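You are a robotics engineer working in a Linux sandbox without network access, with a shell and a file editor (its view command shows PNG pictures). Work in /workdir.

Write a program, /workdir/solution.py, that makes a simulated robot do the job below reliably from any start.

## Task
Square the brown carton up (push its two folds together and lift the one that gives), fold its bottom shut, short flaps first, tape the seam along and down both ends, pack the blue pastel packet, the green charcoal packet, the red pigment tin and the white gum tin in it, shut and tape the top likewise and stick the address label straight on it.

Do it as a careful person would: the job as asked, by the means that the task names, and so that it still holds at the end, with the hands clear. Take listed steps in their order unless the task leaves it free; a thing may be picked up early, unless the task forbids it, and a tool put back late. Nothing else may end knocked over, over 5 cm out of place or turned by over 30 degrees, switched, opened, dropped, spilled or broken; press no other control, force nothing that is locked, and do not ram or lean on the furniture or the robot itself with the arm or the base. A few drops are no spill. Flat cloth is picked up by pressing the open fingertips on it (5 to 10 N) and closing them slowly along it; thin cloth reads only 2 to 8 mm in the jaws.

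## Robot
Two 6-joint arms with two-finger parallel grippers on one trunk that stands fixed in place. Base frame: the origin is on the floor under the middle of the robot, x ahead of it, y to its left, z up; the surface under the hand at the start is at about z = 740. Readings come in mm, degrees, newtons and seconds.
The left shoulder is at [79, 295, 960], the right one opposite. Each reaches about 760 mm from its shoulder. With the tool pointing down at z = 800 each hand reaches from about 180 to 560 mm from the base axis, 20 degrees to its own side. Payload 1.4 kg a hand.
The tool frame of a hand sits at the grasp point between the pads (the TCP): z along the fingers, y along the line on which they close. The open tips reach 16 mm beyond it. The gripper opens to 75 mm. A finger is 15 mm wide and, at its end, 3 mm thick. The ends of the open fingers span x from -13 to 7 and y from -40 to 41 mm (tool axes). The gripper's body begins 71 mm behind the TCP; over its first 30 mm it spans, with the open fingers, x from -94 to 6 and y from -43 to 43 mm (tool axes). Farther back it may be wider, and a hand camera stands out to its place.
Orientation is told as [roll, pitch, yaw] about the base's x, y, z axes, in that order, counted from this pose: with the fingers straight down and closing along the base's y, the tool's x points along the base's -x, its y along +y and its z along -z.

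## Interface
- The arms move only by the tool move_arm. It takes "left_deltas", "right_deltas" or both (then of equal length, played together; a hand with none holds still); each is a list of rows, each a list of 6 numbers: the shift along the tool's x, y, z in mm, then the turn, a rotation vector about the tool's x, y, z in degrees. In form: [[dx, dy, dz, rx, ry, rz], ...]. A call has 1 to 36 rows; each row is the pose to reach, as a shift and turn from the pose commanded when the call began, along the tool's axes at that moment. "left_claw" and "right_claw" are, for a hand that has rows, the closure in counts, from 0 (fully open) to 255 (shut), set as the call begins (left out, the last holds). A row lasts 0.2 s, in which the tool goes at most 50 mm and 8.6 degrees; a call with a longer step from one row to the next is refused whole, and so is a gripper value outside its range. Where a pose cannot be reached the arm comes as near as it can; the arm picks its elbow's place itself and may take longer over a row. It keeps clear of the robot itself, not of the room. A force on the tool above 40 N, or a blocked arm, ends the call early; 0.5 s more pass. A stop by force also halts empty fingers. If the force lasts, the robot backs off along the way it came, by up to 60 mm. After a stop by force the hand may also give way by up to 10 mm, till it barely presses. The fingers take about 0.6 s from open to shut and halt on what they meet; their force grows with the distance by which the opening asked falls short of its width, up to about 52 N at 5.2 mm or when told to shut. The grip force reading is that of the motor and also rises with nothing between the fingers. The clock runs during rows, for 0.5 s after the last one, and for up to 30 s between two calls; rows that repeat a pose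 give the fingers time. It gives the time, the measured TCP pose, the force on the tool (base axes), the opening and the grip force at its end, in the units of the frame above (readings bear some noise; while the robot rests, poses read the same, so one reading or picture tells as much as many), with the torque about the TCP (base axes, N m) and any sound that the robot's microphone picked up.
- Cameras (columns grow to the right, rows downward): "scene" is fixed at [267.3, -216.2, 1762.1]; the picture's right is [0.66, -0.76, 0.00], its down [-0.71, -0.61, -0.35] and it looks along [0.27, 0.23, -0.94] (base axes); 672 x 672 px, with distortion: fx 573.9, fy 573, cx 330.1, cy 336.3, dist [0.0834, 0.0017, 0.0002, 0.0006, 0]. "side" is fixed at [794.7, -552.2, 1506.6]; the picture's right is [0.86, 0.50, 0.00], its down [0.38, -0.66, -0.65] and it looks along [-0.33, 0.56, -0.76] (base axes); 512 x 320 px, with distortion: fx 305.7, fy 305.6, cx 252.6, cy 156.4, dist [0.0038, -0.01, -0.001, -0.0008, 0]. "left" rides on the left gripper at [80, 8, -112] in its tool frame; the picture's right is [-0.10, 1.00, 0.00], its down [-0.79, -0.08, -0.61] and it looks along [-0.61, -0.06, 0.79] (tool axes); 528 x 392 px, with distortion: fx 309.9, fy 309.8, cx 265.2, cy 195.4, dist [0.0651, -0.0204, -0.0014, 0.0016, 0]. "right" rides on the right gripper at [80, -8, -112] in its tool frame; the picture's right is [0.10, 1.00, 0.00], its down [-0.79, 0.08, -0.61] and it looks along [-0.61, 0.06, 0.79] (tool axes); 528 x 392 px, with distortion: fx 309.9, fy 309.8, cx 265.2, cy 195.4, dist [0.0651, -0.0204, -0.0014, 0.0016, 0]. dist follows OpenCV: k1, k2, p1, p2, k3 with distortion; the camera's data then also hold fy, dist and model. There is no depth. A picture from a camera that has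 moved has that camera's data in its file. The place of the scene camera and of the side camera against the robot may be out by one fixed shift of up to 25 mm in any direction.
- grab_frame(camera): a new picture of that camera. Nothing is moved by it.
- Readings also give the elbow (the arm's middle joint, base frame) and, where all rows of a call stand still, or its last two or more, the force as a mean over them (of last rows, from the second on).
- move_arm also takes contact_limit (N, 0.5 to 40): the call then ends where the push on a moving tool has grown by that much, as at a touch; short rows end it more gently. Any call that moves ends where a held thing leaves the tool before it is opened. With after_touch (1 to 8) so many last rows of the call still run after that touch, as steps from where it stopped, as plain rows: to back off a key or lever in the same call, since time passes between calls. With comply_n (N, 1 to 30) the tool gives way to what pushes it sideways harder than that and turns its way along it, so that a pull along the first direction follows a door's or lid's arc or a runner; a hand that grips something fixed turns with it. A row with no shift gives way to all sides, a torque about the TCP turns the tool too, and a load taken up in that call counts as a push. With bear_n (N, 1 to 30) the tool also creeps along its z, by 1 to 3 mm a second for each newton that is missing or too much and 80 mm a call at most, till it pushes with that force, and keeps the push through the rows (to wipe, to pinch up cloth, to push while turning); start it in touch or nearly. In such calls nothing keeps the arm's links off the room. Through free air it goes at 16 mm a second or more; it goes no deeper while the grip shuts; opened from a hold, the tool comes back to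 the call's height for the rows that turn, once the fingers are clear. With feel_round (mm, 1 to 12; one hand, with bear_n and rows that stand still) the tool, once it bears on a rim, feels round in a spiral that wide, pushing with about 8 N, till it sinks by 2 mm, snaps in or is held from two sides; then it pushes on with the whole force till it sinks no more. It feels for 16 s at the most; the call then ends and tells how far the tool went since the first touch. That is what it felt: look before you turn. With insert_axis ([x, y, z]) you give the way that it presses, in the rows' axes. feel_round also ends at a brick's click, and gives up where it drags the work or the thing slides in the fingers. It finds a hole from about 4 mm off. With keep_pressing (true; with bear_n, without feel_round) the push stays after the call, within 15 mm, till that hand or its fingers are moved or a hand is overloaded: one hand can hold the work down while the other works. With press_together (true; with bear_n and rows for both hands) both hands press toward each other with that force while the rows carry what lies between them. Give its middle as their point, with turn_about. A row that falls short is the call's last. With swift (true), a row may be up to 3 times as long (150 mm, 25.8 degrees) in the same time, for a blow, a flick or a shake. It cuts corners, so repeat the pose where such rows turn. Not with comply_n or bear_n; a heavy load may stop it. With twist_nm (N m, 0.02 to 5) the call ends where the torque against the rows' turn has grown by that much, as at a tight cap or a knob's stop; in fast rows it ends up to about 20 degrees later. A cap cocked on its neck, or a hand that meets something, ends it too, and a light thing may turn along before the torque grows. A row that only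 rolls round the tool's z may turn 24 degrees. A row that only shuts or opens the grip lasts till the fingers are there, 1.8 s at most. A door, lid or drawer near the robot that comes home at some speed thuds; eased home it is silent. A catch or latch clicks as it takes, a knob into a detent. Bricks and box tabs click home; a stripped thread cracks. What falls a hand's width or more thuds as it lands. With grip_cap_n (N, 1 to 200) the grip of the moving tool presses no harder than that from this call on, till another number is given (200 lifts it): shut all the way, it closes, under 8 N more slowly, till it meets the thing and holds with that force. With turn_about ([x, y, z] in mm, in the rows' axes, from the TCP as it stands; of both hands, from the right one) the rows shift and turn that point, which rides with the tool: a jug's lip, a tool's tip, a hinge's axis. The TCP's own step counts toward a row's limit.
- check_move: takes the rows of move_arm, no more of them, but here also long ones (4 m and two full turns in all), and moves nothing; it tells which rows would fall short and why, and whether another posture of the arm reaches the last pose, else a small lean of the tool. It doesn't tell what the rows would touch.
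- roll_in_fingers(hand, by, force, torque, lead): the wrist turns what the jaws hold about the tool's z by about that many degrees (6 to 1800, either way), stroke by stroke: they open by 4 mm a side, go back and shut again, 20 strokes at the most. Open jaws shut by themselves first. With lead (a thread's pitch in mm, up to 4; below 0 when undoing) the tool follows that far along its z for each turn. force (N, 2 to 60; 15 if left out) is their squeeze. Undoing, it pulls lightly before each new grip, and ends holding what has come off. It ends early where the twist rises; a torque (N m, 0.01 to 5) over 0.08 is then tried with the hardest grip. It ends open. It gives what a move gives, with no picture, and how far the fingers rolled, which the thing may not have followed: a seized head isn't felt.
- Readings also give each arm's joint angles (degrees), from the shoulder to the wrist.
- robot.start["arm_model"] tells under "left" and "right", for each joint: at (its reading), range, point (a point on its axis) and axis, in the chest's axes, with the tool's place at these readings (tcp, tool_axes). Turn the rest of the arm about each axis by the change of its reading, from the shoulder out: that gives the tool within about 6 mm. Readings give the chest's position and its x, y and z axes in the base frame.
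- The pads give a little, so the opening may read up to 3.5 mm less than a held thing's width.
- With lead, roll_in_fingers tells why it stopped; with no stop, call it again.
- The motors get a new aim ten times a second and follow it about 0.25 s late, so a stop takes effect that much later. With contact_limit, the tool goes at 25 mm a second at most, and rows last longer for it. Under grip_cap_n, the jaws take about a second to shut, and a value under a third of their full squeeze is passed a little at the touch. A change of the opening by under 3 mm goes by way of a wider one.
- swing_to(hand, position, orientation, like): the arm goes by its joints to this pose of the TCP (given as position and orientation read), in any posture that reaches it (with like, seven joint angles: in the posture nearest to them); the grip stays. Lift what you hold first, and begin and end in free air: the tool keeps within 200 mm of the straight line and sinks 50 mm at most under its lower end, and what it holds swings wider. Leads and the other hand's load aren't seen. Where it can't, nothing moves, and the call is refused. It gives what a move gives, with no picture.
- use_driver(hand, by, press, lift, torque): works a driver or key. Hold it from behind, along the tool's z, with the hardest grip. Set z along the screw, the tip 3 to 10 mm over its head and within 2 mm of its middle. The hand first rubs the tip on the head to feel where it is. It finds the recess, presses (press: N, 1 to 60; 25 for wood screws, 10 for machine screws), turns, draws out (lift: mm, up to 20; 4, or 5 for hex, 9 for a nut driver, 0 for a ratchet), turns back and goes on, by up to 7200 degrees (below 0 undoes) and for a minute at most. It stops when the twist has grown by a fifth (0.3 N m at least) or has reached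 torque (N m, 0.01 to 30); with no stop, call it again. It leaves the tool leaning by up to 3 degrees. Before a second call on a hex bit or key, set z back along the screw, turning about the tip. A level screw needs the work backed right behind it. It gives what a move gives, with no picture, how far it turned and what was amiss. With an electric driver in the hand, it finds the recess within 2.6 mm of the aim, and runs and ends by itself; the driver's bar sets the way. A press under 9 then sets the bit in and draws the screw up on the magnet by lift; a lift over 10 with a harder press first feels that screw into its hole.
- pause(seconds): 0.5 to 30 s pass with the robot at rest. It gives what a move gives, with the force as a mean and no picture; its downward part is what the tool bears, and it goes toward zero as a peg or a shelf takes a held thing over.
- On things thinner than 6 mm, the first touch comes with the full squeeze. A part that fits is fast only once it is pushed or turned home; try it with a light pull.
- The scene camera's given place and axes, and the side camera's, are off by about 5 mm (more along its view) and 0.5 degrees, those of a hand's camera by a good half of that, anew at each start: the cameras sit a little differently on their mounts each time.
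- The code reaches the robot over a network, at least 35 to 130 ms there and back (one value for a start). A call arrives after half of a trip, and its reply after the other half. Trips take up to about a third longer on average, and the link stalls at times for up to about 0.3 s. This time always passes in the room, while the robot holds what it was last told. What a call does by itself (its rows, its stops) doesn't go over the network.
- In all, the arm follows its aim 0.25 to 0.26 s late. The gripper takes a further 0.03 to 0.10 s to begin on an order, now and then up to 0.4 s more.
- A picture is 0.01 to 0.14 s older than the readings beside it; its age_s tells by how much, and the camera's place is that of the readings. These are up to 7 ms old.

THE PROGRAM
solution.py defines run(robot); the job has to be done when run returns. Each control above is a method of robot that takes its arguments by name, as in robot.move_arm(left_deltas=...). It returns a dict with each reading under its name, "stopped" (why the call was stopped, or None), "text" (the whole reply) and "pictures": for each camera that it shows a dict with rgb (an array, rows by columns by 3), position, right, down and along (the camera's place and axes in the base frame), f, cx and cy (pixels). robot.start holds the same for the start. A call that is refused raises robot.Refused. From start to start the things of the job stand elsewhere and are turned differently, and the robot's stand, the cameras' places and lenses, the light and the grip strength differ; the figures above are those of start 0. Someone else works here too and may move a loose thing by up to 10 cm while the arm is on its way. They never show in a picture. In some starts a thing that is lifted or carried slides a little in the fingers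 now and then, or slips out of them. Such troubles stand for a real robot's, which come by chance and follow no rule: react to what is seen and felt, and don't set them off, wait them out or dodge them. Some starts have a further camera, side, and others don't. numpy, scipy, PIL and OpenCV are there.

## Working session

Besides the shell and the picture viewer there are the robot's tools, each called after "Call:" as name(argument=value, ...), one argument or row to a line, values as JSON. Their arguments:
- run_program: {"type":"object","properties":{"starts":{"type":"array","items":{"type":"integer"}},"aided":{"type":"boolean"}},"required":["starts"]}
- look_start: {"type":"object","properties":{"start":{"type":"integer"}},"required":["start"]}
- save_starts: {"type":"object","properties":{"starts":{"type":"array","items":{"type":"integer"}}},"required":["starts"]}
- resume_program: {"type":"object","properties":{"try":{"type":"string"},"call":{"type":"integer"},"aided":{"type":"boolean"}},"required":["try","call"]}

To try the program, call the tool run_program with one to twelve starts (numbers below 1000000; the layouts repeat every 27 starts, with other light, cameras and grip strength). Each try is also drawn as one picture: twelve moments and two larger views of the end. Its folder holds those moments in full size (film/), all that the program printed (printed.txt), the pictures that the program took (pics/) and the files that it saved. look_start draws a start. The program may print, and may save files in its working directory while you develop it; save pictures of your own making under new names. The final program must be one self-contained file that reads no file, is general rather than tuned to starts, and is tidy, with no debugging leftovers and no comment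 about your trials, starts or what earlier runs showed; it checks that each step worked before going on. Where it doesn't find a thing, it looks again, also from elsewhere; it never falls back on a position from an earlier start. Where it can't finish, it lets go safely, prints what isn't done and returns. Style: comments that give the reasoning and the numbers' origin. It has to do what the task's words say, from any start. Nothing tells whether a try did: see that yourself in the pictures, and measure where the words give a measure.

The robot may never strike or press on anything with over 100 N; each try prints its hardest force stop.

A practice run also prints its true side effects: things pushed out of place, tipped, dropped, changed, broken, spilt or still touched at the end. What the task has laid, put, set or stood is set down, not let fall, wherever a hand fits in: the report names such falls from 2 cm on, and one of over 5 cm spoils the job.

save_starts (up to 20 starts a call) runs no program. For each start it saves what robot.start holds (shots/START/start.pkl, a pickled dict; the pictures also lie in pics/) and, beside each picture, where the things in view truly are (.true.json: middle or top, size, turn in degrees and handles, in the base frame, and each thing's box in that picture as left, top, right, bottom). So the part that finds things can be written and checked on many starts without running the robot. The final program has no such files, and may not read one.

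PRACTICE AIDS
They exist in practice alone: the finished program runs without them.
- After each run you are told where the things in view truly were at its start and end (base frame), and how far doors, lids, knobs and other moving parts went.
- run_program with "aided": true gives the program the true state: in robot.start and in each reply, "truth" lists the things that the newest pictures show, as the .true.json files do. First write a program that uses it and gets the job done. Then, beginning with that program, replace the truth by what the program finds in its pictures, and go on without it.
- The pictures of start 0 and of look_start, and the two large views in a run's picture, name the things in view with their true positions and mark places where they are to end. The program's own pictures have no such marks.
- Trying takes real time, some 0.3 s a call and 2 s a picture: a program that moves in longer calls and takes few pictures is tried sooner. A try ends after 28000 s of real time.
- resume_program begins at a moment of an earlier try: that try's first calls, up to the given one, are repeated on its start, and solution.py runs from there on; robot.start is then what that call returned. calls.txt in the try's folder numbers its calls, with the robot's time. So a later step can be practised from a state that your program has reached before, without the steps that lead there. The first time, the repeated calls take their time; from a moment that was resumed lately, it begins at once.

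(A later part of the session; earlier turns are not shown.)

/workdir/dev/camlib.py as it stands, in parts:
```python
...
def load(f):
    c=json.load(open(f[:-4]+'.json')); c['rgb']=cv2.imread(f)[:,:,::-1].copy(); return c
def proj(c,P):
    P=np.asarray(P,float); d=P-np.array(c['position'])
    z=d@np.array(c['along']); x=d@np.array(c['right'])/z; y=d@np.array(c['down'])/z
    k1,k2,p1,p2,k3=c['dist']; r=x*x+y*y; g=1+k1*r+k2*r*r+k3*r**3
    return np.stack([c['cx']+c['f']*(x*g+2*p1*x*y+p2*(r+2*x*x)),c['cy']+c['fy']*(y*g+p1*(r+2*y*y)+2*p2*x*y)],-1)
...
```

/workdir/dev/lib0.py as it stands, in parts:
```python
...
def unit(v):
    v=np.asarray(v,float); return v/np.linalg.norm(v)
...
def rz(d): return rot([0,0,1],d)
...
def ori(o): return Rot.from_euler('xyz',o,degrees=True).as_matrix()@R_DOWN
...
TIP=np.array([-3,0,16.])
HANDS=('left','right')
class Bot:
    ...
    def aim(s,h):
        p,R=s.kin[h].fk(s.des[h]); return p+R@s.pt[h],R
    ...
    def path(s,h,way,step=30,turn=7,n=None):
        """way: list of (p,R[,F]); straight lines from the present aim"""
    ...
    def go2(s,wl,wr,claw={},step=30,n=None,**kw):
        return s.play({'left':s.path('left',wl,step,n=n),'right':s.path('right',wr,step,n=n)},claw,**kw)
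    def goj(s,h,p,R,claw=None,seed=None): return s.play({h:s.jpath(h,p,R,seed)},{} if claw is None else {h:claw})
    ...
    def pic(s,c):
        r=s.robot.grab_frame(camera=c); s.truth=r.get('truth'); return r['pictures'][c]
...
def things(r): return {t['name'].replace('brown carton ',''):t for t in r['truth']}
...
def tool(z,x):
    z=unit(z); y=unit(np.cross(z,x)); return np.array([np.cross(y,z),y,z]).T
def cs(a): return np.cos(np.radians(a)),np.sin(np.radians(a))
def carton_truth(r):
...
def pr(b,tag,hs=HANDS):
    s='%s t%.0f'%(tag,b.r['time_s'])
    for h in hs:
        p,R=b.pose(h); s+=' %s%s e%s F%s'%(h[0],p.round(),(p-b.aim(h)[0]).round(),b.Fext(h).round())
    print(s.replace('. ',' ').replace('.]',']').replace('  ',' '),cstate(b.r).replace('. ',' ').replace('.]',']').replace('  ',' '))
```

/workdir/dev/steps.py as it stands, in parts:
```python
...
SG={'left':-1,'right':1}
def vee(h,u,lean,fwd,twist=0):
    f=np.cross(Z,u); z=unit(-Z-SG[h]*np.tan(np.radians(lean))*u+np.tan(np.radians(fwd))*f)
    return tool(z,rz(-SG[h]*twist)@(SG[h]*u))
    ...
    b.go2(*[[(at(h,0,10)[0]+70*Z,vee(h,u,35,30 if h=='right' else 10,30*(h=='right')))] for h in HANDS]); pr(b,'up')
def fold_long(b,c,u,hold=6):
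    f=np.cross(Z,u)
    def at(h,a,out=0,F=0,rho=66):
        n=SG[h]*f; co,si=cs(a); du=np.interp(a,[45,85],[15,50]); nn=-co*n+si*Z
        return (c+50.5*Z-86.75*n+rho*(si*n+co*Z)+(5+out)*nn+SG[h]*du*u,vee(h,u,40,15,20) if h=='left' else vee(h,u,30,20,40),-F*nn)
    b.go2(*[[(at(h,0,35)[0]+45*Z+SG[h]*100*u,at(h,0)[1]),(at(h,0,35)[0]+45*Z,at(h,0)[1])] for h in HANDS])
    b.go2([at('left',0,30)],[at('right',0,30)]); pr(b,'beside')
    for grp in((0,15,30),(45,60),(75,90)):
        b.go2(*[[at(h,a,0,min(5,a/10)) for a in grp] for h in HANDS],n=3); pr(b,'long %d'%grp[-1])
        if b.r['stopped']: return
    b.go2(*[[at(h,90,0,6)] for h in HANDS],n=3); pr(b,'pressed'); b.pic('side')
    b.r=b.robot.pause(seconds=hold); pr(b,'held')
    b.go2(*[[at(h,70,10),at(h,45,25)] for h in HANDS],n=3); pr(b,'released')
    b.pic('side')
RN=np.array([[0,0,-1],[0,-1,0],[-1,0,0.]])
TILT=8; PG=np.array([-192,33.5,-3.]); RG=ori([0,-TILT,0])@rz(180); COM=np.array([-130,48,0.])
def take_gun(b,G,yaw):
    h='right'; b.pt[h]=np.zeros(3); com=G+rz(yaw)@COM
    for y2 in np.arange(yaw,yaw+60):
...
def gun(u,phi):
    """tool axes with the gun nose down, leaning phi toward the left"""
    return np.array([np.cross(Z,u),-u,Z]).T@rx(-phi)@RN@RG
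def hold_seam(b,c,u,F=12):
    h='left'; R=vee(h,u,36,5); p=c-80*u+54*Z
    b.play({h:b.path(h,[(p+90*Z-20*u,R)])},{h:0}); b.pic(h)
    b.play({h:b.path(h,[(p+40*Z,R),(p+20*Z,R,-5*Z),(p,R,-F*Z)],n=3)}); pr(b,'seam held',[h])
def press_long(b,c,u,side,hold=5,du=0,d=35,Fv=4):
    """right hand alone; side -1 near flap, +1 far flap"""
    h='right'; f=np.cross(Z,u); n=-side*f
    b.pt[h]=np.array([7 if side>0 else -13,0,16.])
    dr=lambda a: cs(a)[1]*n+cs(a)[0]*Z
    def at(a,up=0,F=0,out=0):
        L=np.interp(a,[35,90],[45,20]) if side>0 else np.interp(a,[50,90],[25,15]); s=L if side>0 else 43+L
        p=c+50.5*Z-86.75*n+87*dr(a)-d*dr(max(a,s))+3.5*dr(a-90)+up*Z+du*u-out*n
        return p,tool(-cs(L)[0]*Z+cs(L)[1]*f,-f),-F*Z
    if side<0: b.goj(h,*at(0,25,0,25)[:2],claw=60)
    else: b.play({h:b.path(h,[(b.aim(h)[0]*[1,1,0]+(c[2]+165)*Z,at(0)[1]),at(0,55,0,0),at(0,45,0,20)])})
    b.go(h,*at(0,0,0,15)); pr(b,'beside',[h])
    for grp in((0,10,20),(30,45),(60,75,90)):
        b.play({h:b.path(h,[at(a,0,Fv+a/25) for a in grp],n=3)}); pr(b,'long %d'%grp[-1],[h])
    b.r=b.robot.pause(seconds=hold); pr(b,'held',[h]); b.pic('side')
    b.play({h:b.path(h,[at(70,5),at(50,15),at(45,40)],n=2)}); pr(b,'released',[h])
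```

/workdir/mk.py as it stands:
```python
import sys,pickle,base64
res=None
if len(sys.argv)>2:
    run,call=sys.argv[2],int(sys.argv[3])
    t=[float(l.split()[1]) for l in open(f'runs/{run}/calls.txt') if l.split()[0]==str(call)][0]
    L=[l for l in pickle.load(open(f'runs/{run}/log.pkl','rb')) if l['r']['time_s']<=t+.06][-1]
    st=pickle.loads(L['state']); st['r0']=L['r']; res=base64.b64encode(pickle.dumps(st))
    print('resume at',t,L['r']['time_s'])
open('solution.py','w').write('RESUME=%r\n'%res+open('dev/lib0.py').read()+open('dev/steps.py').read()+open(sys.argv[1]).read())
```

View /workdir/v/a.png

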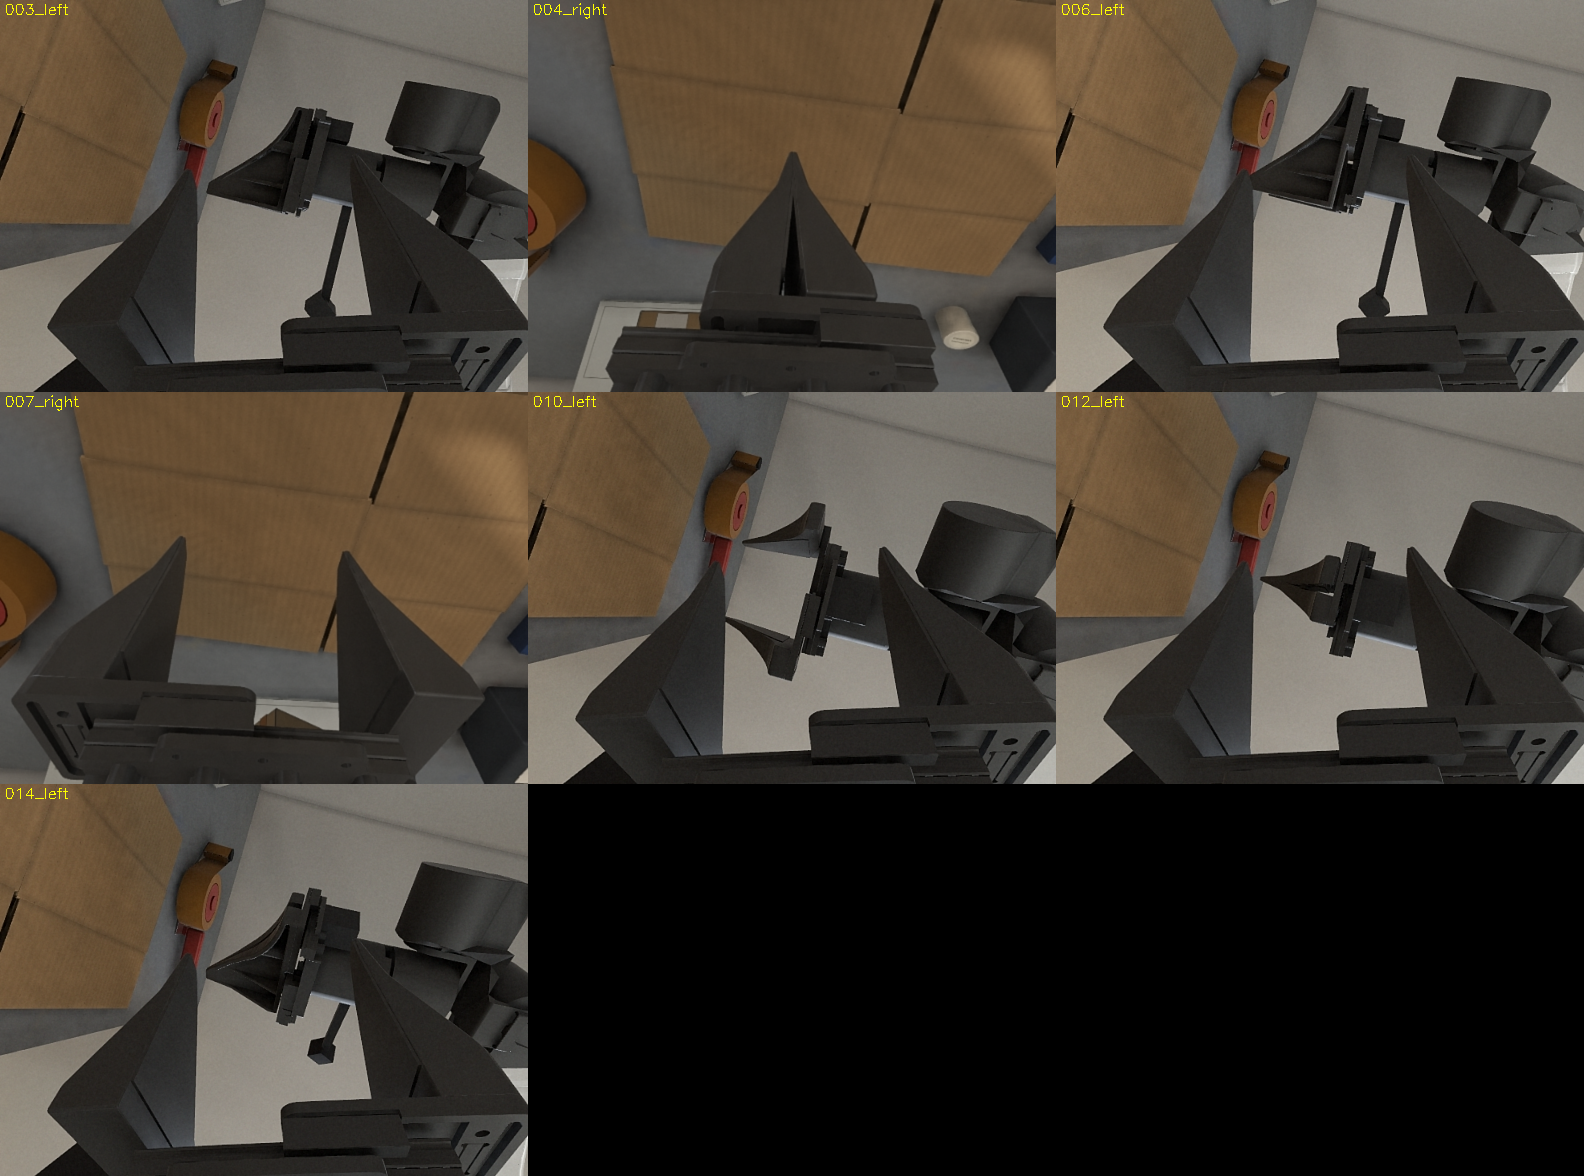

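```bash
cd /workdir && cat dev/camlib.py; cat runs/020_start0/pics/003_left.json; cat > /tmp/a.py <<'E'
import sys,pickle,json; sys.path.insert(0,'dev')
RESUME=None
exec(open('dev/lib0.py').read())
import camlib
L=pickle.load(open('runs/020_start0/log.pkl','rb'))
for l in L: print(l['r']['time_s'],l['r']['right_position'],l['r']['right_orientation'])
E
python3 /tmp/a.py
```

```text
import json,cv2,numpy as np
def load(f):
    c=json.load(open(f[:-4]+'.json')); c['rgb']=cv2.imread(f)[:,:,::-1].copy(); return c
def proj(c,P):
    P=np.asarray(P,float); d=P-np.array(c['position'])
    z=d@np.array(c['along']); x=d@np.array(c['right'])/z; y=d@np.array(c['down'])/z
    k1,k2,p1,p2,k3=c['dist']; r=x*x+y*y; g=1+k1*r+k2*r*r+k3*r**3
    return np.stack([c['cx']+c['f']*(x*g+2*p1*x*y+p2*(r+2*x*x)),c['cy']+c['fy']*(y*g+p1*(r+2*y*y)+2*p2*x*y)],-1)
def rect(c,x0,x1,y0,y1,z,s):
    X,Y=np.meshgrid(np.arange(x0,x1,1/s),np.arange(y1,y0,-1/s))
    uv=proj(c,np.stack([X,Y,0*X+z],-1)).astype(np.float32)
    return cv2.remap(c['rgb'][:,:,::-1].copy(),uv[...,0],uv[...,1],cv2.INTER_CUBIC)
def grid(im,x0,x1,y0,y1,s,d=20):
    for x in range(int(np.ceil(x0/d))*d,int(x1),d):
        u=int((x-x0)*s); cv2.line(im,(u,0),(u,8),(0,255,255)); cv2.putText(im,str(x),(u-10,20),0,.35,(0,255,255))
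        for y in range(int(np.ceil(y0/d))*d,int(y1),d): cv2.circle(im,(u,int((y1-y)*s)),1,(0,255,255),-1)
    for y in range(int(np.ceil(y0/d))*d,int(y1),d): cv2.putText(im,str(y),(2,int((y1-y)*s)+4),0,.35,(0,255,255))
    return im
{"position": [379.9, 170.3, 957.7], "right": [0.2764, -0.0044, 0.961], "down": [-0.961, -0.0029, 0.2764], "along": [0.0017, -1.0, -0.005], "f": 309.9, "cx": 265.2, "cy": 195.4, "fy": 309.8, "dist": [0.0651, -0.0204, -0.0014, 0.0016, 0], "model": "radial", "age_s": 0.025}6.1 [380.2, -133.3, 896.6] [-0.2, 0.4, -0.1]
7.8 [381.2, -133.2, 896.5] [0.0, 0.3, -0.2]
11.9 [378.2, -128.7, 897.7] [0.4, -0.1, 88.8]
13.6 [379.1, -128.8, 897.5] [0.5, -0.2, 90.1]
16.0 [377.5, -130.0, 898.6] [0.5, 0.1, 46.1]
```

```bash
cd /workdir && cat > /tmp/a.py <<'E'
import sys,pickle,json; sys.path.insert(0,'dev')
RESUME=None
exec(open('dev/lib0.py').read())
from camlib import *
L=pickle.load(open('runs/020_start0/log.pkl','rb'))
out=[]
for f,i,a1 in(('003',0,0),('010',2,1),('012',3,1)):
    c=load('runs/020_start0/pics/%s_left.png'%f); r=L[i]['r']; p=np.array(r['right_position']); R=ori(r['right_orientation'])
    s=3; A,B=np.meshgrid(np.arange(-130,110,1/s),np.arange(-170,40,1/s))
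    P=p+A[...,None]*R[:,a1]+B[...,None]*R[:,2]
    uv=proj(c,P).astype(np.float32); im=cv2.remap(c['rgb'][:,:,::-1].copy(),uv[...,0],uv[...,1],cv2.INTER_CUBIC)
    im=(255*(im/255.)**.5).astype(np.uint8)
    for x in range(-120,110,10):
        for z in range(-170,40,10): cv2.circle(im,(int((x+130)*s),int((z+170)*s)),2 if x%50==0 and z%50==0 else 1,(0,0,255) if x==0 or z==0 else (0,255,255),-1)
    out.append(im)
cv2.imwrite('v/a.png',np.hstack(out[:2]))
E
python3 /tmp/a.py
```

```text
(no output)
```

View /workdir/v/a.png

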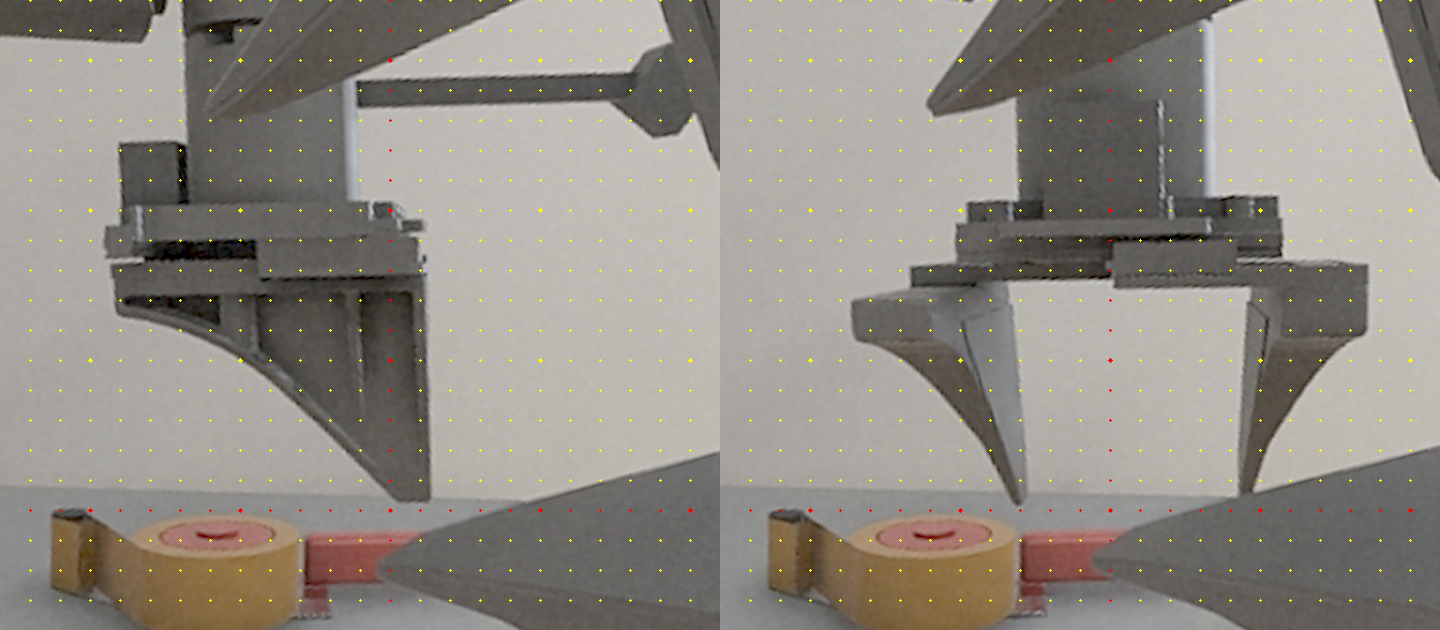

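```bash
cd /workdir
python3 - <<'E'
s=open('dev/steps.py').read()
i=s.index('def press_long')
s=s[:i]+'''def fold_long(b,c,u,hold=6):
    f=np.cross(Z,u)
    RR=tool(-Z-np.tan(np.radians(20))*u+np.tan(np.radians(6))*f,-f); RL=vee('left',u,40,15,0)
    b.pt['right']=np.array([-10,0,16.])
    def at(h,a,out=0,F=0,up=0):
        n=SG[h]*f; dr=lambda a: cs(a)[1]*n+cs(a)[0]*Z; s=max(a,40); d=np.interp(a,[45,90],[45,32])
        p=c+50.5*Z-86.75*n+87*dr(a)-d*dr(s)+4*dr(a-90)-out*n+up*Z+SG[h]*np.interp(a,[45,90],[30,45])*u
        return p,RL if h=='left' else RR,-F*dr(s-90)
    b.go2(*[[(at(h,0,15,0,45)[0]+SG[h]*100*u,at(h,0)[1]),at(h,0,15,0,45)] for h in HANDS])
    b.go2(*[[at(h,0,15)] for h in HANDS]); pr(b,'beside')
    for grp in((0,10,20),(30,45),(60,),(75,90)):
        b.go2(*[[at(h,a,0,min(5,a/10)) for a in grp] for h in HANDS],n=3); pr(b,'long %d'%grp[-1])
        if b.r['stopped']: return
    b.go2(*[[at(h,90,0,7)] for h in HANDS],n=3); pr(b,'pressed'); b.pic('side')
    b.r=b.robot.pause(seconds=hold); pr(b,'held')
    b.go2(*[[at(h,70,0,0,5),at(h,45,0,0,30)] for h in HANDS],n=3); pr(b,'released')
    b.pic('side'); b.pt['right']=TIP.copy()
'''
open('dev/steps.py','w').write(s)
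E
cat > dev/e10.py <<'E'
def frame(b):
    b.pic('side'); b.r['truth']=b.truth
    c,R=carton_truth(b.r); u=R[:,0].copy(); u[2]=0
    return c,unit(u)
def main(b):
    c,u=frame(b); fold_long(b,c,u)
    b.go2(*[[(b.aim(h)[0]+35*Z+SG[h]*110*u,)] for h in HANDS])
    b.goj('right',np.array([440,-470,930.]),ori([0,-20,0])); b.pic('right'); g=things(dict(truth=b.truth)).get('red tape gun')
    c,u=frame(b); hold_seam(b,c,u,8)
    take_gun(b,np.array(g['centre'])+rz(g['yaw'])@[141.5,-50.5,0],g['yaw'])
    b.goj('right',c+200*u+40*Z,gun(u,0)); pr(b,'gun ready'); b.pic('left'); b.pic('side')
E
python3 mk.py dev/e10.py 018_start6 40
```

```text
resume at 80.7 80.5
```

Call:
resume_program(
  try="018_start6",
  call=40,
  aided=true,
)

```text
start 6: the program ran to its end; ended at 134 s after 29 calls; force stops 0; side effects: parcel gun is still touched; parcel back bottom is still touched; parcel front bottom is still touched; picture: runs/021_start6/film.png
truly, at the start (base frame, mm): brown carton middle [455.0, -65.0, 742.0], turned -90.0 degrees; blue pastel packet middle [427.0, 185.0, 752.0], turned 106.0 degrees; brown carton inside top [410.0, -65.0, 828.0], turned -90.0 degrees; green charcoal packet middle [335.0, 150.0, 751.0], turned -94.0 degrees; red pigment tin middle [531.0, 276.0, 761.0], turned -90.0 degrees; white gum tin middle [603.0, 266.0, 758.0], turned -108.0 degrees; address label middle [620.0, 155.0, 815.0], turned -90.0 degrees; brown carton left bottom flap middle [365.0, -30.0, 749.0], turned to 0.0 degrees (shut 90.0, open 0.0); brown carton front bottom flap middle [361.0, -65.0, 742.0], turned to 0.0 degrees (shut 90.0, open 0.0); brown carton back bottom flap middle [361.0, -235.0, 752.0], turned to 0.0 degrees (shut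 90.0, open 0.0); brown carton left wall middle [455.0, -30.0, 749.0], turned to 2.0 degrees (shut 90.0, open 0.0); brown carton right bottom flap middle [365.0, -270.0, 745.0], turned to -0.0 degrees (shut 90.0, open 0.0); brown carton back wall middle [455.0, -235.0, 752.0], turned to 178.0 degrees (shut 90.0, open 0.0); label feeder middle [646.0, 155.0, 777.0], turned -90.0 degrees; brown carton right wall middle [455.0, -270.0, 745.0], turned to 2.0 degrees (shut 90.0, open 0.0); brown carton left top flap middle [545.0, -30.0, 749.0], turned to 0.0 degrees (shut 90.0, open 0.0)
truly, at the end (base frame, mm): brown carton middle [316.0, -195.0, 875.0], turned -53.0 degrees; blue pastel packet middle [427.0, 185.0, 752.0], turned 106.0 degrees; brown carton inside top [384.0, -143.0, 920.0], turned -53.0 degrees; green charcoal packet middle [335.0, 150.0, 751.0], turned -94.0 degrees; red pigment tin middle [531.0, 276.0, 761.0], turned -90.0 degrees; white gum tin middle [603.0, 266.0, 758.0], turned -108.0 degrees; address label middle [620.0, 155.0, 815.0], turned -90.0 degrees; brown carton left bottom flap middle [337.0, -84.0, 916.0], turned to 97.9 degrees (shut 90.0, open 0.0); brown carton left wall middle [313.0, -48.0, 875.0], turned to 87.7 degrees (shut 90.0, open 0.0); red tape gun middle [561.0, -316.0, 1062.0], turned 21.0 degrees; brown carton back bottom flap middle [455.0, -97.0, 970.0], turned to 2.5 degrees (shut 90.0, open 0.0); brown carton front bottom flap middle [333.0, -182.0, 962.0], turned to 31.3 degrees (shut 90.0, open 0.0); brown carton back wall middle [458.0, -95.0, 876.0], turned to 92.3 degrees (shut 90.0, open 0.0); brown carton left top flap middle [314.0, -48.0, 786.0], turned to 0.8 degrees (shut 90.0, open 0.0); brown carton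 right bottom flap middle [435.0, -208.0, 916.0], turned to 98.3 degrees (shut 90.0, open 0.0); brown carton back top flap middle [458.0, -95.0, 783.0], turned to 0.5 degrees (shut 90.0, open 0.0)
truly, parts that move: brown carton left bottom flap turns from 90 (shut) to 0 (open) degrees: 0 at the start, 0 to 107.5 on the way, 97.9 at the end; brown carton front bottom flap turns from 90 (shut) to 0 (open) degrees: 0 at the start, 0 to 45 on the way, 31.3 at the end; brown carton back bottom flap turns from 90 (shut) to 0 (open) degrees: 0 at the start, 0 to 47.2 on the way, 2.5 at the end; brown carton left wall turns from 90 (shut) to 0 (open) degrees: 2 at the start, 2 to 87.7 on the way, 87.7 at the end; brown carton right bottom flap turns from 90 (shut) to 0 (open) degrees: -0 at the start, -0 to 107.6 on the way, 98.3 at the end; brown carton back wall turns from 90 (shut) to 0 (open) degrees: 178 at the start, 92.3 to 178 on the way, 92.3 at the end; brown carton right wall turns from 90 (shut) to 0 (open) degrees: 2 at the start, 2 to 87.7 on the way, 87.7 at the end; brown carton left top flap turns from 90 (shut) to 0 (open) degrees: 0 at the start, 0 to 0.8 on the way, 0.8 at the end
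[20.1 -5.3 20.2] [ -1.7   8.6  83.5  88.   69.4 -23.4] 28
UNREACHABLE right [ 314.8 -233.4 1024.5] [20.1 -5.3 20.2] [  2.7   6.1  86.3  88.   69.3 -18.6] 8
beside t86 l[518 -24 962] e[ -5  6 -18] F[ 2 -2 0] r[ 292 -189 980] e[-4 -1 1] F[ 0 1 -5] c [ 409 -109 876] u [ 37 -93  0] v [ -0  -0 -100] lbf=108 lw=88 rbf=108 rw=88
long 20 t88 l[488 -41 974] e[ 6 7 -2] F[-2 -2 -1] r[ 335 -175 974] e[-3 -4 -2] F[ 2 2 -3] c [ 408 -110 876] u [ 42 -91 -0] v [  0  0 -100] bbf=11 fbf=12 lbf=105 lw=88 rbf=105 rw=88
long 45 t90 l[455 -56 958] e[ 1 2 -1] F[-4 -1 -2] r[ 365 -162 959] e[ 0 -3 -0] F[ 3 2 -5] c [ 409 -110 876] u [ 44 -90  0] v [  0  -0 -100] bbf=37 btf=2 fbf=34 lbf=105 lw=88 rbf=105 rw=88
long 60 t92 l[454 -53 957] e[12 5 3] F[-4 -2 -4] r[ 367 -163 953] e[-11 -3 -1] F[ 5 1 -1] c [ 410 -107 876] u [ 46 -89  0] v [ -0  -0 -100] bbf=39 btf=2 fbf=37 lbf=105 lw=88 rbf=105 rw=88
long 90 t93 l[452 -54 952] e[30 1 21] F[-5 0 -4] r[ 365 -166 942] e[-32 -4 11] F[ 5 2 -9] c [ 412 -106 876] u [ 46 -89  0] v [  0  0 -100] bbf=46 btf=3 fbf=45 ftf=-2 lbf=105 lw=88 rbf=105 rw=88
pressed t95 l[452 -53 950] e[30 2 19] F[-6 1 -5] r[ 365 -166 941] e[-32 -4 10] F[ 4  2 -11] c [ 412 -106 876] u [ 46 -89  0] v [  0  0 -100] bbf=47 btf=3 fbf=45 ftf=-2 lbf=105 lw=88 rbf=105 rw=88
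held t102 l[451 -52 949] e[29 3 18] F[-6 1 -5] r[ 365 -166 941] e[-32 -4 10] F[ 4  2 -11] c [ 412 -106 876] u [ 46 -89  0] v [ -0  -0 -100] bbf=47 btf=3 fbf=45 ftf=-2 lbf=104 lw=88 rbf=104 rw=88
released t104 l[454 -61 990] e[-0 -2 0] F[-0 1 -0] r[ 365 -164 987] e[-0 -5 -2] F[-1 0 2] c [ 411 -113 876] u [ 60 -80  0] v [ -0  -0 -100] bbf=26 fbf=24 lbf=101 lw=88 rbf=102 rw=88
UNREACHABLE right [ 389.8 -237.8 1015.1] [20.1 -5.3 20.2] [  1.8  25.4  63.4  88.   69.3 -19.5] 47
UNREACHABLE right [ 400.1 -263.3 1023.9] [20.1 -5.3 20.2] [ -2.   29.8  54.8  88.   69.5 -23.6] 104
seam held t112 l[357 -46 930] e[-6 3 -1] F[ 4 -3 -14] c [ 394 -136 876] u [ 62 -78  0] v [  0  0 -100] bbf=9 fbf=24 lbf=98 lw=88 rbf=98
gun turned by 17.0
gun gripped 21.8 t124 r[ 432 -522 765] e[-5 5 -1] F[-0 -1 0] c [ 389 -143 875] u [ 61 -79  0] v [  1  0 -100] bbf=4 fbf=29 lbf=98 lw=88 rbf=98
{'name': 'red tape gun', 'centre': [472.0, -492.0, 881.0], 'size': [307.0, 125.0, 58.0], 'yaw': 28.0, 'tilt': 1, 'foot_top_z': [849.0, 913.0], 'handles': [[398.0, -552.0, 883.0]]}
gun ready t133 l[358 -47 924] e[-4 3 -6] F[ 2 -1 -11] r[ 528 -273 915] e[-3 0 -2] F[ 3 2 -2] c [ 387 -146 875] u [ 60 -80  0] v [  1  1 -100] bbf=3 fbf=31 lbf=98 lw=88 rbf=98
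```

```bash
cd /workdir && head -8 runs/021_start6/printed.txt; ls runs/021_start6/pics runs/021_start6/film; python3 - <<'E'
import cv2,glob,numpy as np
fs=sorted(glob.glob('runs/021_start6/pics/*side.png'))
ims=[cv2.resize(cv2.imread(f)[20:280,110:390],None,fx=2.6,fy=2.6,interpolation=cv2.INTER_CUBIC) for f in fs[2:4]]
cv2.imwrite('v/a.png',(255*(np.hstack(ims)/255.)**.7).astype(np.uint8))
E
```

```text
UNREACHABLE right [ 358.  -267.8 1029.2] [ 18.5 -13.7  30.1] [ -3.9  12.1  77.6  88.   67.1 -36.1] 17
UNREACHABLE right [ 345.8 -273.8 1026.9] [19.5 -9.5 25.1] [ -4.8  11.8  78.7  88.   68.5 -31.9] 33
UNREACHABLE right [ 333.6 -279.8 1024.5] [20.1 -5.3 20.2] [ -5.9  11.6  80.   88.   69.7 -27.8] 49
UNREACHABLE right [ 324.2 -256.6 1024.5] [20.1 -5.3 20.2] [ -1.7   8.6  83.5  88.   69.4 -23.4] 28
UNREACHABLE right [ 314.8 -233.4 1024.5] [20.1 -5.3 20.2] [  2.7   6.1  86.3  88.   69.3 -18.6] 8
beside t86 l[518 -24 962] e[ -5  6 -18] F[ 2 -2 0] r[ 292 -189 980] e[-4 -1 1] F[ 0 1 -5] c [ 409 -109 876] u [ 37 -93  0] v [ -0  -0 -100] lbf=108 lw=88 rbf=108 rw=88
long 20 t88 l[488 -41 974] e[ 6 7 -2] F[-2 -2 -1] r[ 335 -175 974] e[-3 -4 -2] F[ 2 2 -3] c [ 408 -110 876] u [ 42 -91 -0] v [  0  0 -100] bbf=11 fbf=12 lbf=105 lw=88 rbf=105 rw=88
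long 45 t90 l[455 -56 958] e[ 1 2 -1] F[-4 -1 -2] r[ 365 -162 959] e[ 0 -3 -0] F[ 3 2 -5] c [ 409 -110 876] u [ 44 -90  0] v [  0  -0 -100] bbf=37 btf=2 fbf=34 lbf=105 lw=88 rbf=105 rw=88
runs/021_start6/film:
00_81s.png
01_86s.png
02_86s.png
03_92s.png
04_102s.png
05_108s.png
06_108s.png
07_118s.png
08_125s.png
09_133s.png
10_133s.png
11_134s.png

runs/021_start6/pics:
056_side.json
056_side.png
057_side.json
057_side.png
067_side.json
067_side.png
071_side.json
071_side.png
075_right.json
075_right.png
076_side.json
076_side.png
078_left.json
078_left.png
083_right.json
083_right.png
088_right.json
088_right.png
091_left.json
091_left.png
092_side.json
092_side.png
```

View /workdir/v/a.png

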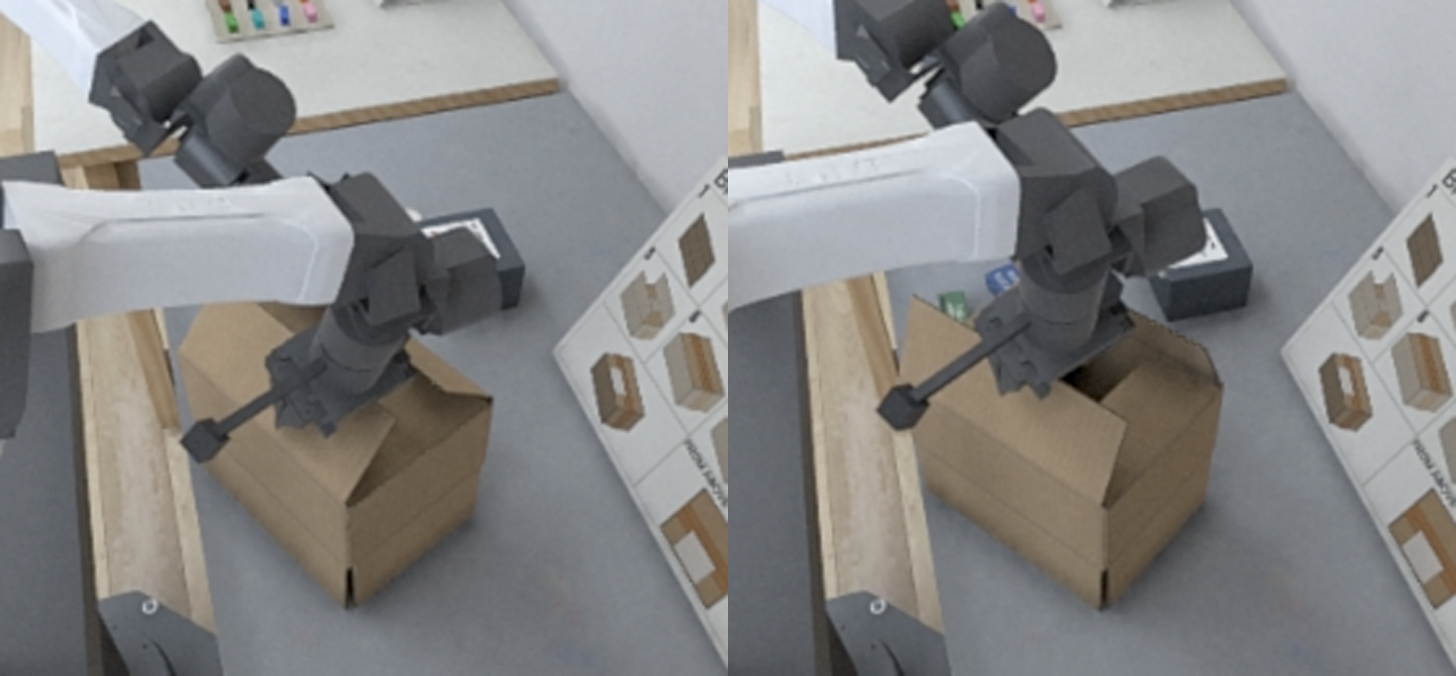

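```bash
cd /workdir && for r in 014 015 016; do echo == $r; grep -v UNREACH runs/${r}_start6/printed.txt | cut -c1-220; done; sed -n 1,40p dev/e7.py | cut -c1-220 | head -50
```

```text
== 014
beside t59 l[357 39 986] e[ 4 -1 1] F[ 0 -1 -1] r[ 490 -245 987] e[5 1 2] F[-1 -0 -0] c [ 409 -107 877] u [ 38 -93 -0] v [  0  0 -100] bbf=2 lw=88 rw=88
short 30 t62 l[374 -2 973] e[-3 16 -6] F[ 0 -3 0] r[ 482 -205 988] e[ 21 -16  8] F[-3 3 -2] c [ 411 -108 877] u [ 40 -92 -0] v [ -0  -0 -100] bbf=2 lbf=20 lw=90 rbf=16 rw=90
short 60 t64 l[385 -26 956] e[-1 14 -3] F[ 0 -3 -0] r[ 472 -178 970] e[ 23 -11 11] F[-1 4 -6] c [ 411 -108 877] u [ 40 -92 -0] v [ -0  -0 -100] bbf=2 lbf=49 lw=90 rbf=47 rw=90
short 90 t66 l[392 -40 934] e[ 2 10 6] F[ 3 -5 -8] r[ 467 -164 945] e[24 -7 16] F[-1 3 -7] c [ 412 -108 876] u [ 40 -92  0] v [  0  0 -100] bbf=2 lbf=76 lw=90 rbf=77 rw=90
short 120 t67 l[400 -52 917] e[12 -7 20] F[-0 -1 -3] r[ 462 -158 911] e[20 6 14] F[-1 -1 -4] c [ 412 -108 876] u [ 40 -92  0] v [  0  -0 -100] bbf=2 lbf=93 lw=90 rbf=110 rw=90
short 140 t69 l[397 -51 900] e[ 14 -17 21] F[-1 2 -1] r[ 455 -160 892] e[ 8 16 13] F[-0 -3 0] c [ 412 -108 877] u [ 40 -92  0] v [  0  0 -100] bbf=2 lbf=108 lw=90 rbf=123 rw=90
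held t74 l[397 -50 900] e[ 14 -17 21] F[-1 2 -1] r[ 455 -160 891] e[ 8 16 12] F[-0 -3 0] c [ 412 -108 877] u [ 40 -92  0] v [  0  0 -100] bbf=2 lbf=108 lw=90 rbf=124 rw=90
released t76 l[384 -32 983] e[ 3 -4 2] F[-3 4 6] r[ 459 -172 982] e[5 7 2] F[-4 -4 8] c [ 412 -108 877] u [ 40 -92  0] v [  0  -0 -100] bbf=2 lbf=63 lw=89 rbf=73 rw=89
up t78 l[ 365  17 1058] e[ 4 -5 3] F[-3 4 5] r[ 484 -224 1058] e[6 3 3] F[-6 -3 8] c [ 412 -108 877] u [ 40 -92  0] v [  0  -0 -100] bbf=2 lbf=63 lw=89 rbf=73 rw=89
STOPPED stopped in row 8 (left hand): the arm was blocked (arm near the other arm); the commanded pose is now the measured one
STOPPED stopped in row 3 (right hand): the arm was blocked; the commanded pose is now the measured one
beside t82 l[ 296 -150 1010] e[0 0 0] F[-1 1 1] r[525 -68 995] e[ 0 -1 -1] F[-1 -1 0] c [ 412 -108 876] u [ 40 -92 -0] v [ -0  0 -100] bbf=2 lbf=63 lw=89 rbf=73 rw=89
long 30 t84 l[ 334 -143 990] e[-21 -10 10] F[ 4 -1 -4] r[ 491 -76 1001] e[22 7 21] F[-3 -1 -1] c [ 399 -110 876] u [ 40 -92 -0] v [ -0  -0 -100] bbf=4 btf=2 fbf=6 lbf=63 lw=90 rbf=73 rw=90
long 60 t86 l[ 338 -130 991] e[-26 -34 31] F[ 5 4 -3] r[ 496 -96 1001] e[36 25 41] F[-6 -6 -3] c [ 408 -110 876] u [ 24 -97 -0] v [  0  0 -100] bbf=6 fbf=4 lbf=63 lw=90 rbf=73 rw=90
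long 90 t88 l[ 342 -103 968] e[-22 -34 36] F[ 5 3 -3] r[ 511 -118 999] e[51 30 67] F[-5 -4 -8] c [ 420 -118 876] u [  7 -100  0] v [ -0  -0 -100] bbf=6 btf=3 fbf=4 ftf=-2 lbf=63 lw=89 rbf=73 rw=89
STOPPED stopped in row 3 (right hand): the arm was blocked (hand on something outside); the commanded pose is now the measured one
pressed t90 l[337 -83 946] e[-0 -0 -0] F[-1 1 1] r[ 516 -115 1003] e[-0 0 -0] F[-1 -1 0] c [ 421 -117 876] u [  6 -100  -0] v [ -0  0 -100] bbf=6 fbf=4 lbf=63 lw=90 rbf=73 rw=90
== 015
beside t58 l[352 43 983] e[-1 3 -2] F[ 3 -4 -7] r[ 470 -251 980] e[-2 -0 -5] F[ 1 1 -2] c [ 409 -108 876] u [ 38 -93  0] v [ -0  -0 -100] bbf=2 lw=88 rw=88
short 30 t60 l[372 -3 972] e[-5 14 -8] F[ 0 -3 0] r[ 458 -209 980] e[ 12 -15  1] F[-1 6 -5] c [ 408 -106 877] u [ 37 -93  0] v [ -0  -0 -100] bbf=2 lbf=24 lw=88 rbf=20 rw=88
short 90 t63 l[385 -36 925] e[-4 12 -3] F[ 2 -4 -8] r[ 445 -174 932] e[17 -8 4] F[ -1  3 -10] c [ 408 -106 877] u [ 38 -93 -0] v [ -0  -0 -100] lbf=85 lw=88 rbf=95 rw=88
short 120 t65 l[391 -36 901] e[5 4 1] F[ 1 -1 -8] r[ 437 -173 901] e[9 2 2] F[ 0 -3 -3] c [ 408 -106 877] u [ 38 -93 -0] v [ -0  -0 -100] lbf=111 lw=88 rbf=124 rw=88
short 145 t67 l[379 -27 880] e[-1 -1 -0] F[-1 2 -1] r[ 436 -185 882] e[2 4 2] F[ 1 -3 -3] c [ 408 -106 876] u [ 38 -93  0] v [ -0  -0 -100] lbf=135 lw=88 rbf=142 rw=88
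held t80 l[380 -26 880] e[-0 0 -1] F[-1 2 -0] r[ 437 -184 882] e[2 5 2] F[ 1 -3 -4] c [ 408 -106 876] u [ 38 -93  0] v [ -0  -0 -100] lbf=136 lw=88 rbf=142 rw=88
released t82 l[381 -29 976] e[-0 -1 -4] F[-2 3 7] r[ 438 -185 978] e[-1 -1 -3] F[-1 -2 7] c [ 408 -106 876] u [ 38 -93  0] v [ -0  -0 -100] lbf=83 lw=88 rbf=86 rw=88
up t84 l[ 361  20 1056] e[ 0 -1 1] F[-2 3 4] r[ 467 -234 1053] e[ 2 -2 -3] F[-1 -0 3] c [ 408 -106 876] u [ 38 -93  0] v [ -0  -0 -100] lbf=83 lw=88 rbf=86 rw=88
beside t87 l[510 -34 985] e[-3 5 0] F[ 1 -2 -1] r[ 300 -174 982] e[-4 -2 -3] F[ 2 2 -5] c [ 408 -106 876] u [ 37 -93  0] v [  0  0 -100] lbf=83 lw=88 rbf=86 rw=88
long 30 t90 l[475 -51 981] e[17 11 1] F[-4 -3 -1] r[ 348 -158 977] e[-11 -9 -3] F[ 4 4 -5] c [ 417 -102 876] u [ 40 -92 -0] v [  0  0 -100] bbf=25 btf=3 fbf=15 ftf=-2 lbf=83 lw=89 rbf=86 rw=89
long 60 t92 l[462 -35 977] e[34 14 17] F[-5 -4 -5] r[ 363 -161 960] e[-26  1 -1] F[ 6 1 -2] c [423 -88 876] u [ 59 -81  0] v [ -0  -0 -100] bbf=31 fbf=16 lbf=84 lw=89 rbf=86 rw=89
long 90 t94 l[457 -31 968] e[44 8 36] F[-5 -3 -6] r[ 378 -171 936] e[-26  1  4] F[ 5 2 -9] c [430 -79 876] u [ 67 -75 -0] v [  0  0 -100] bbf=42 fbf=18 ftf=-3 lbf=86 lw=89 rbf=88 rw=89
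pressed t95 l[447 -28 958] e[35 11 26] F[-3 -3 -8] r[ 381 -173 931] e[-23 -1 -1] F[ 4  1 -10] c [431 -77 876] u [ 68 -74 -0] v [  0  0 -100] bbf=54 fbf=19 ftf=-3 lbf=87 lw=89 rbf=88 rw=89
held t111 l[421 -27 940] e[ 9 12 8] F[-0 -3 -7] r[ 385 -171 930] e[-19  1 -2] F[ 3 1 -9] c [435 -75 876] u [ 68 -74 -0] v [ -0  -0 -100] bbf=77 fbf=18 ftf=-4 lbf=89 lw=89 rbf=89 rw=89
released t112 l[459 -52 990] e[ 2 -3 1] F[-2 2 2] r[ 362 -162 994] e[ 3 -1 4] F[-0 2 -6] c [440 -81 876] u [ 75 -67  0] v [  0  0 -100] bbf=45 fbf=8 lbf=88 lw=88 rbf=89 rw=88
later t118 l[457 -50 987] e[-1 -1 -2] F[-1 1 1] r[ 359 -163 992] e[-0 -2 3] F[-0 1 -4] c [440 -81 876] u [ 75 -67  0] v [  0  0 -100] bbf=45 fbf=8 lbf=88 lw=88 rbf=89 rw=88
== 016
beside t58 l[352 43 983] e[-2 3 -2] F[ 3 -4 -7] r[ 470 -250 981] e[-2 -0 -4] F[ 1 0 -2] c [ 409 -108 876] u [ 38 -93  0] v [ -0  -0 -100] bbf=2 lw=88 rw=88
short 30 t60 l[372 -3 971] e[-5 14 -8] F[ 1 -3 -1] r[ 458 -208 980] e[ 12 -14  0] F[-1 6 -6] c [ 407 -105 877] u [ 38 -93  0] v [ -0  -0 -100] bbf=2 lbf=25 lw=88 rbf=20 rw=88
short 90 t63 l[385 -36 925] e[-4 12 -3] F[ 2 -4 -9] r[ 445 -174 933] e[17 -8 4] F[ -0  3 -11] c [ 407 -105 877] u [ 38 -93  0] v [ -0  -0 -100] lbf=86 lw=88 rbf=94 rw=88
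short 120 t65 l[391 -37 901] e[5 4 1] F[ 1 -0 -8] r[ 436 -174 899] e[ 7 1 -0] F[ 1 -2 -6] c [ 407 -105 877] u [ 38 -93  0] v [ -0  -0 -100] lbf=111 lw=88 rbf=125 rw=88
short 145 t67 l[381 -25 880] e[ 1 1 -1] F[-2 3 -1] r[ 434 -190 879] e[ 0 -1 -2] F[ 2 -2 -3] c [ 407 -105 877] u [ 38 -93  0] v [ -0  -0 -100] lbf=137 lw=88 rbf=148 rw=88
short 160 t68 l[379 -14 876] e[4 1 3] F[-1 3 -5] r[ 440 -200 873] e[1 1 1] F[ 3 -3 -6] c [ 407 -105 877] u [ 38 -93  0] v [ -0  -0 -100] lbf=147 lw=88 rbf=159 rw=88
held t71 l[377 -11 874] e[2 3 1] F[-1 3 -5] r[ 440 -200 873] e[1 1 0] F[ 2 -3 -6] c [ 408 -105 877] u [ 38 -93 -0] v [  0  0 -100] lbf=151 lw=88 rbf=160 rw=88
released t74 l[380 -30 978] e[-1 -2 -2] F[-2 3 6] r[ 441 -185 980] e[ 2 -0 -0] F[-1 -1 3] c [ 408 -105 877] u [ 37 -93  0] v [  0  0 -100] lbf=87 lw=88 rbf=93 rw=88
up t76 l[ 362  22 1054] e[ 1 1 -1] F[-1 2 4] r[ 464 -233 1054] e[-1 -1 -1] F[-0 -0 2] c [ 408 -105 877] u [ 37 -93  0] v [  0  0 -100] lbf=87 lw=88 rbf=93 rw=88
beside t80 l[511 -37 996] e[-2 4 3] F[ 1 -2 -1] r[ 300 -171 988] e[-2 -2 -5] F[ 1 2 -5] c [ 408 -105 876] u [ 37 -93 -0] v [ -0  -0 -100] lbf=87 lw=88 rbf=93 rw=88
long 30 t82 l[472 -54 986] e[18 11 -1] F[-4 -2 -0] r[ 345 -152 983] e[-16 -7 -4] F[ 5 3 -4] c [ 414 -100 876] u [ 40 -92  0] v [ -0  -0 -100] bbf=23 btf=2 fbf=15 lbf=87 lw=88 rbf=93 rw=88
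long 60 t84 l[450 -51 969] e[24 11 4] F[-5 -3 -2] r[ 360 -150 958] e[-30 -2 -6] F[6 0 1] c [427 -89 876] u [ 50 -87  0] v [  0  0 -100] bbf=52 btf=3 fbf=20 ftf=-2 lbf=87 lw=88 rbf=93 rw=88
long 90 t86 l[406 -38 920] e[ -1  8 -12] F[ 0 -1 -2] r[ 404 -161 931] e[-5 3 -1] F[ 1 -0 -4] c [467 -63 876] u [ 69 -73 -0] v [ -0  0 -100] bbf=27 fbf=8 lbf=91 lw=88 rbf=92 rw=88
pressed t87 l[403 -34 914] e[ -4 12 -18] F[-1 0 -2] r[ 404 -164 926] e[-5 -0 -6] F[ 1 0 -7] c [467 -63 876] u [ 69 -73 -0] v [ -0  0 -100] bbf=27 fbf=9 lbf=98 lw=88 rbf=92 rw=88
held t90 l[403 -34 913] e[ -4 12 -19] F[-1 0 -2] r[ 404 -164 926] e[-5 -0 -6] F[ 1 0 -7] c [467 -63 876] u [ 69 -73 -0] v [ -0  0 -100] bbf=27 fbf=9 lbf=98 lw=88 rbf=92 rw=88
released t92 l[456 -64 994] e[-2 -1 -0] F[-1 2 2] r[ 360 -147 997] e[ 2 -1 3] F[-0 1 -4] c [467 -63 876] u [ 69 -72 -0] v [ -0  0 -100] bbf=27 fbf=7 lbf=92 lw=88 rbf=92 rw=88
def main(b):
    c=things(b.r)['brown carton']; C=np.array(c['centre']); C[2]=TABLE
    if not square(b,C,c['yaw'],110): return
    b.goj('left',[330,150,950],ori([0,-20,-60]))
    c,R=carton_truth(b.r); u=R[:,0].copy(); u[2]=0
    stand(b,c,unit(u),(390,-110),rz(15)@-Y); b.pic('side')
```

```bash
cd /workdir
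python3 - <<'E'
s=open('dev/steps.py').read()
s=s.replace("d=np.interp(a,[45,90],[45,32])","d=np.interp(a,[20,45],[36,24])")
s=s.replace("""    for grp in((0,10,20),(30,45),(60,),(75,90)):
        b.go2(*[[at(h,a,0,min(5,a/10)) for a in grp] for h in HANDS],n=3); pr(b,'long %d'%grp[-1])
        if b.r['stopped']: return
    b.go2(*[[at(h,90,0,7)] for h in HANDS],n=3); pr(b,'pressed'); b.pic('side')
""","""    for grp in((0,10,20),(30,40),(50,),(60,),(70,),(80,),(90,)):
        b.go2(*[[at(h,a,0,np.interp(a,[0,40,50,90],[.5,4.5,6.5,9])) for a in grp] for h in HANDS],n=3); pr(b,'long %d'%grp[-1])
        if b.r['stopped']: return
    b.pic('side')
""")
s=s.replace("b.go2(*[[at(h,70,0,0,5),at(h,45,0,0,30)] for h in HANDS],n=3); pr(b,'released')","b.go2(*[[at(h,80,0,3),at(h,60,0,0,5),at(h,45,10,0,20)] for h in HANDS],n=3); pr(b,'released')")
s=s.replace("np.tan(np.radians(6))*f,-f)","np.tan(np.radians(10))*f,-f)")
open('dev/steps.py','w').write(s)
s=open('dev/e10.py').read()
s=s.replace("(b.aim(h)[0]+35*Z+SG[h]*110*u,)","(b.aim(h)[0]+25*Z+SG[h]*110*u,)")
open('dev/e10.py','w').write(s)
E
python3 mk.py dev/e10.py 018_start6 40
```

```text
resume at 80.7 80.5
```

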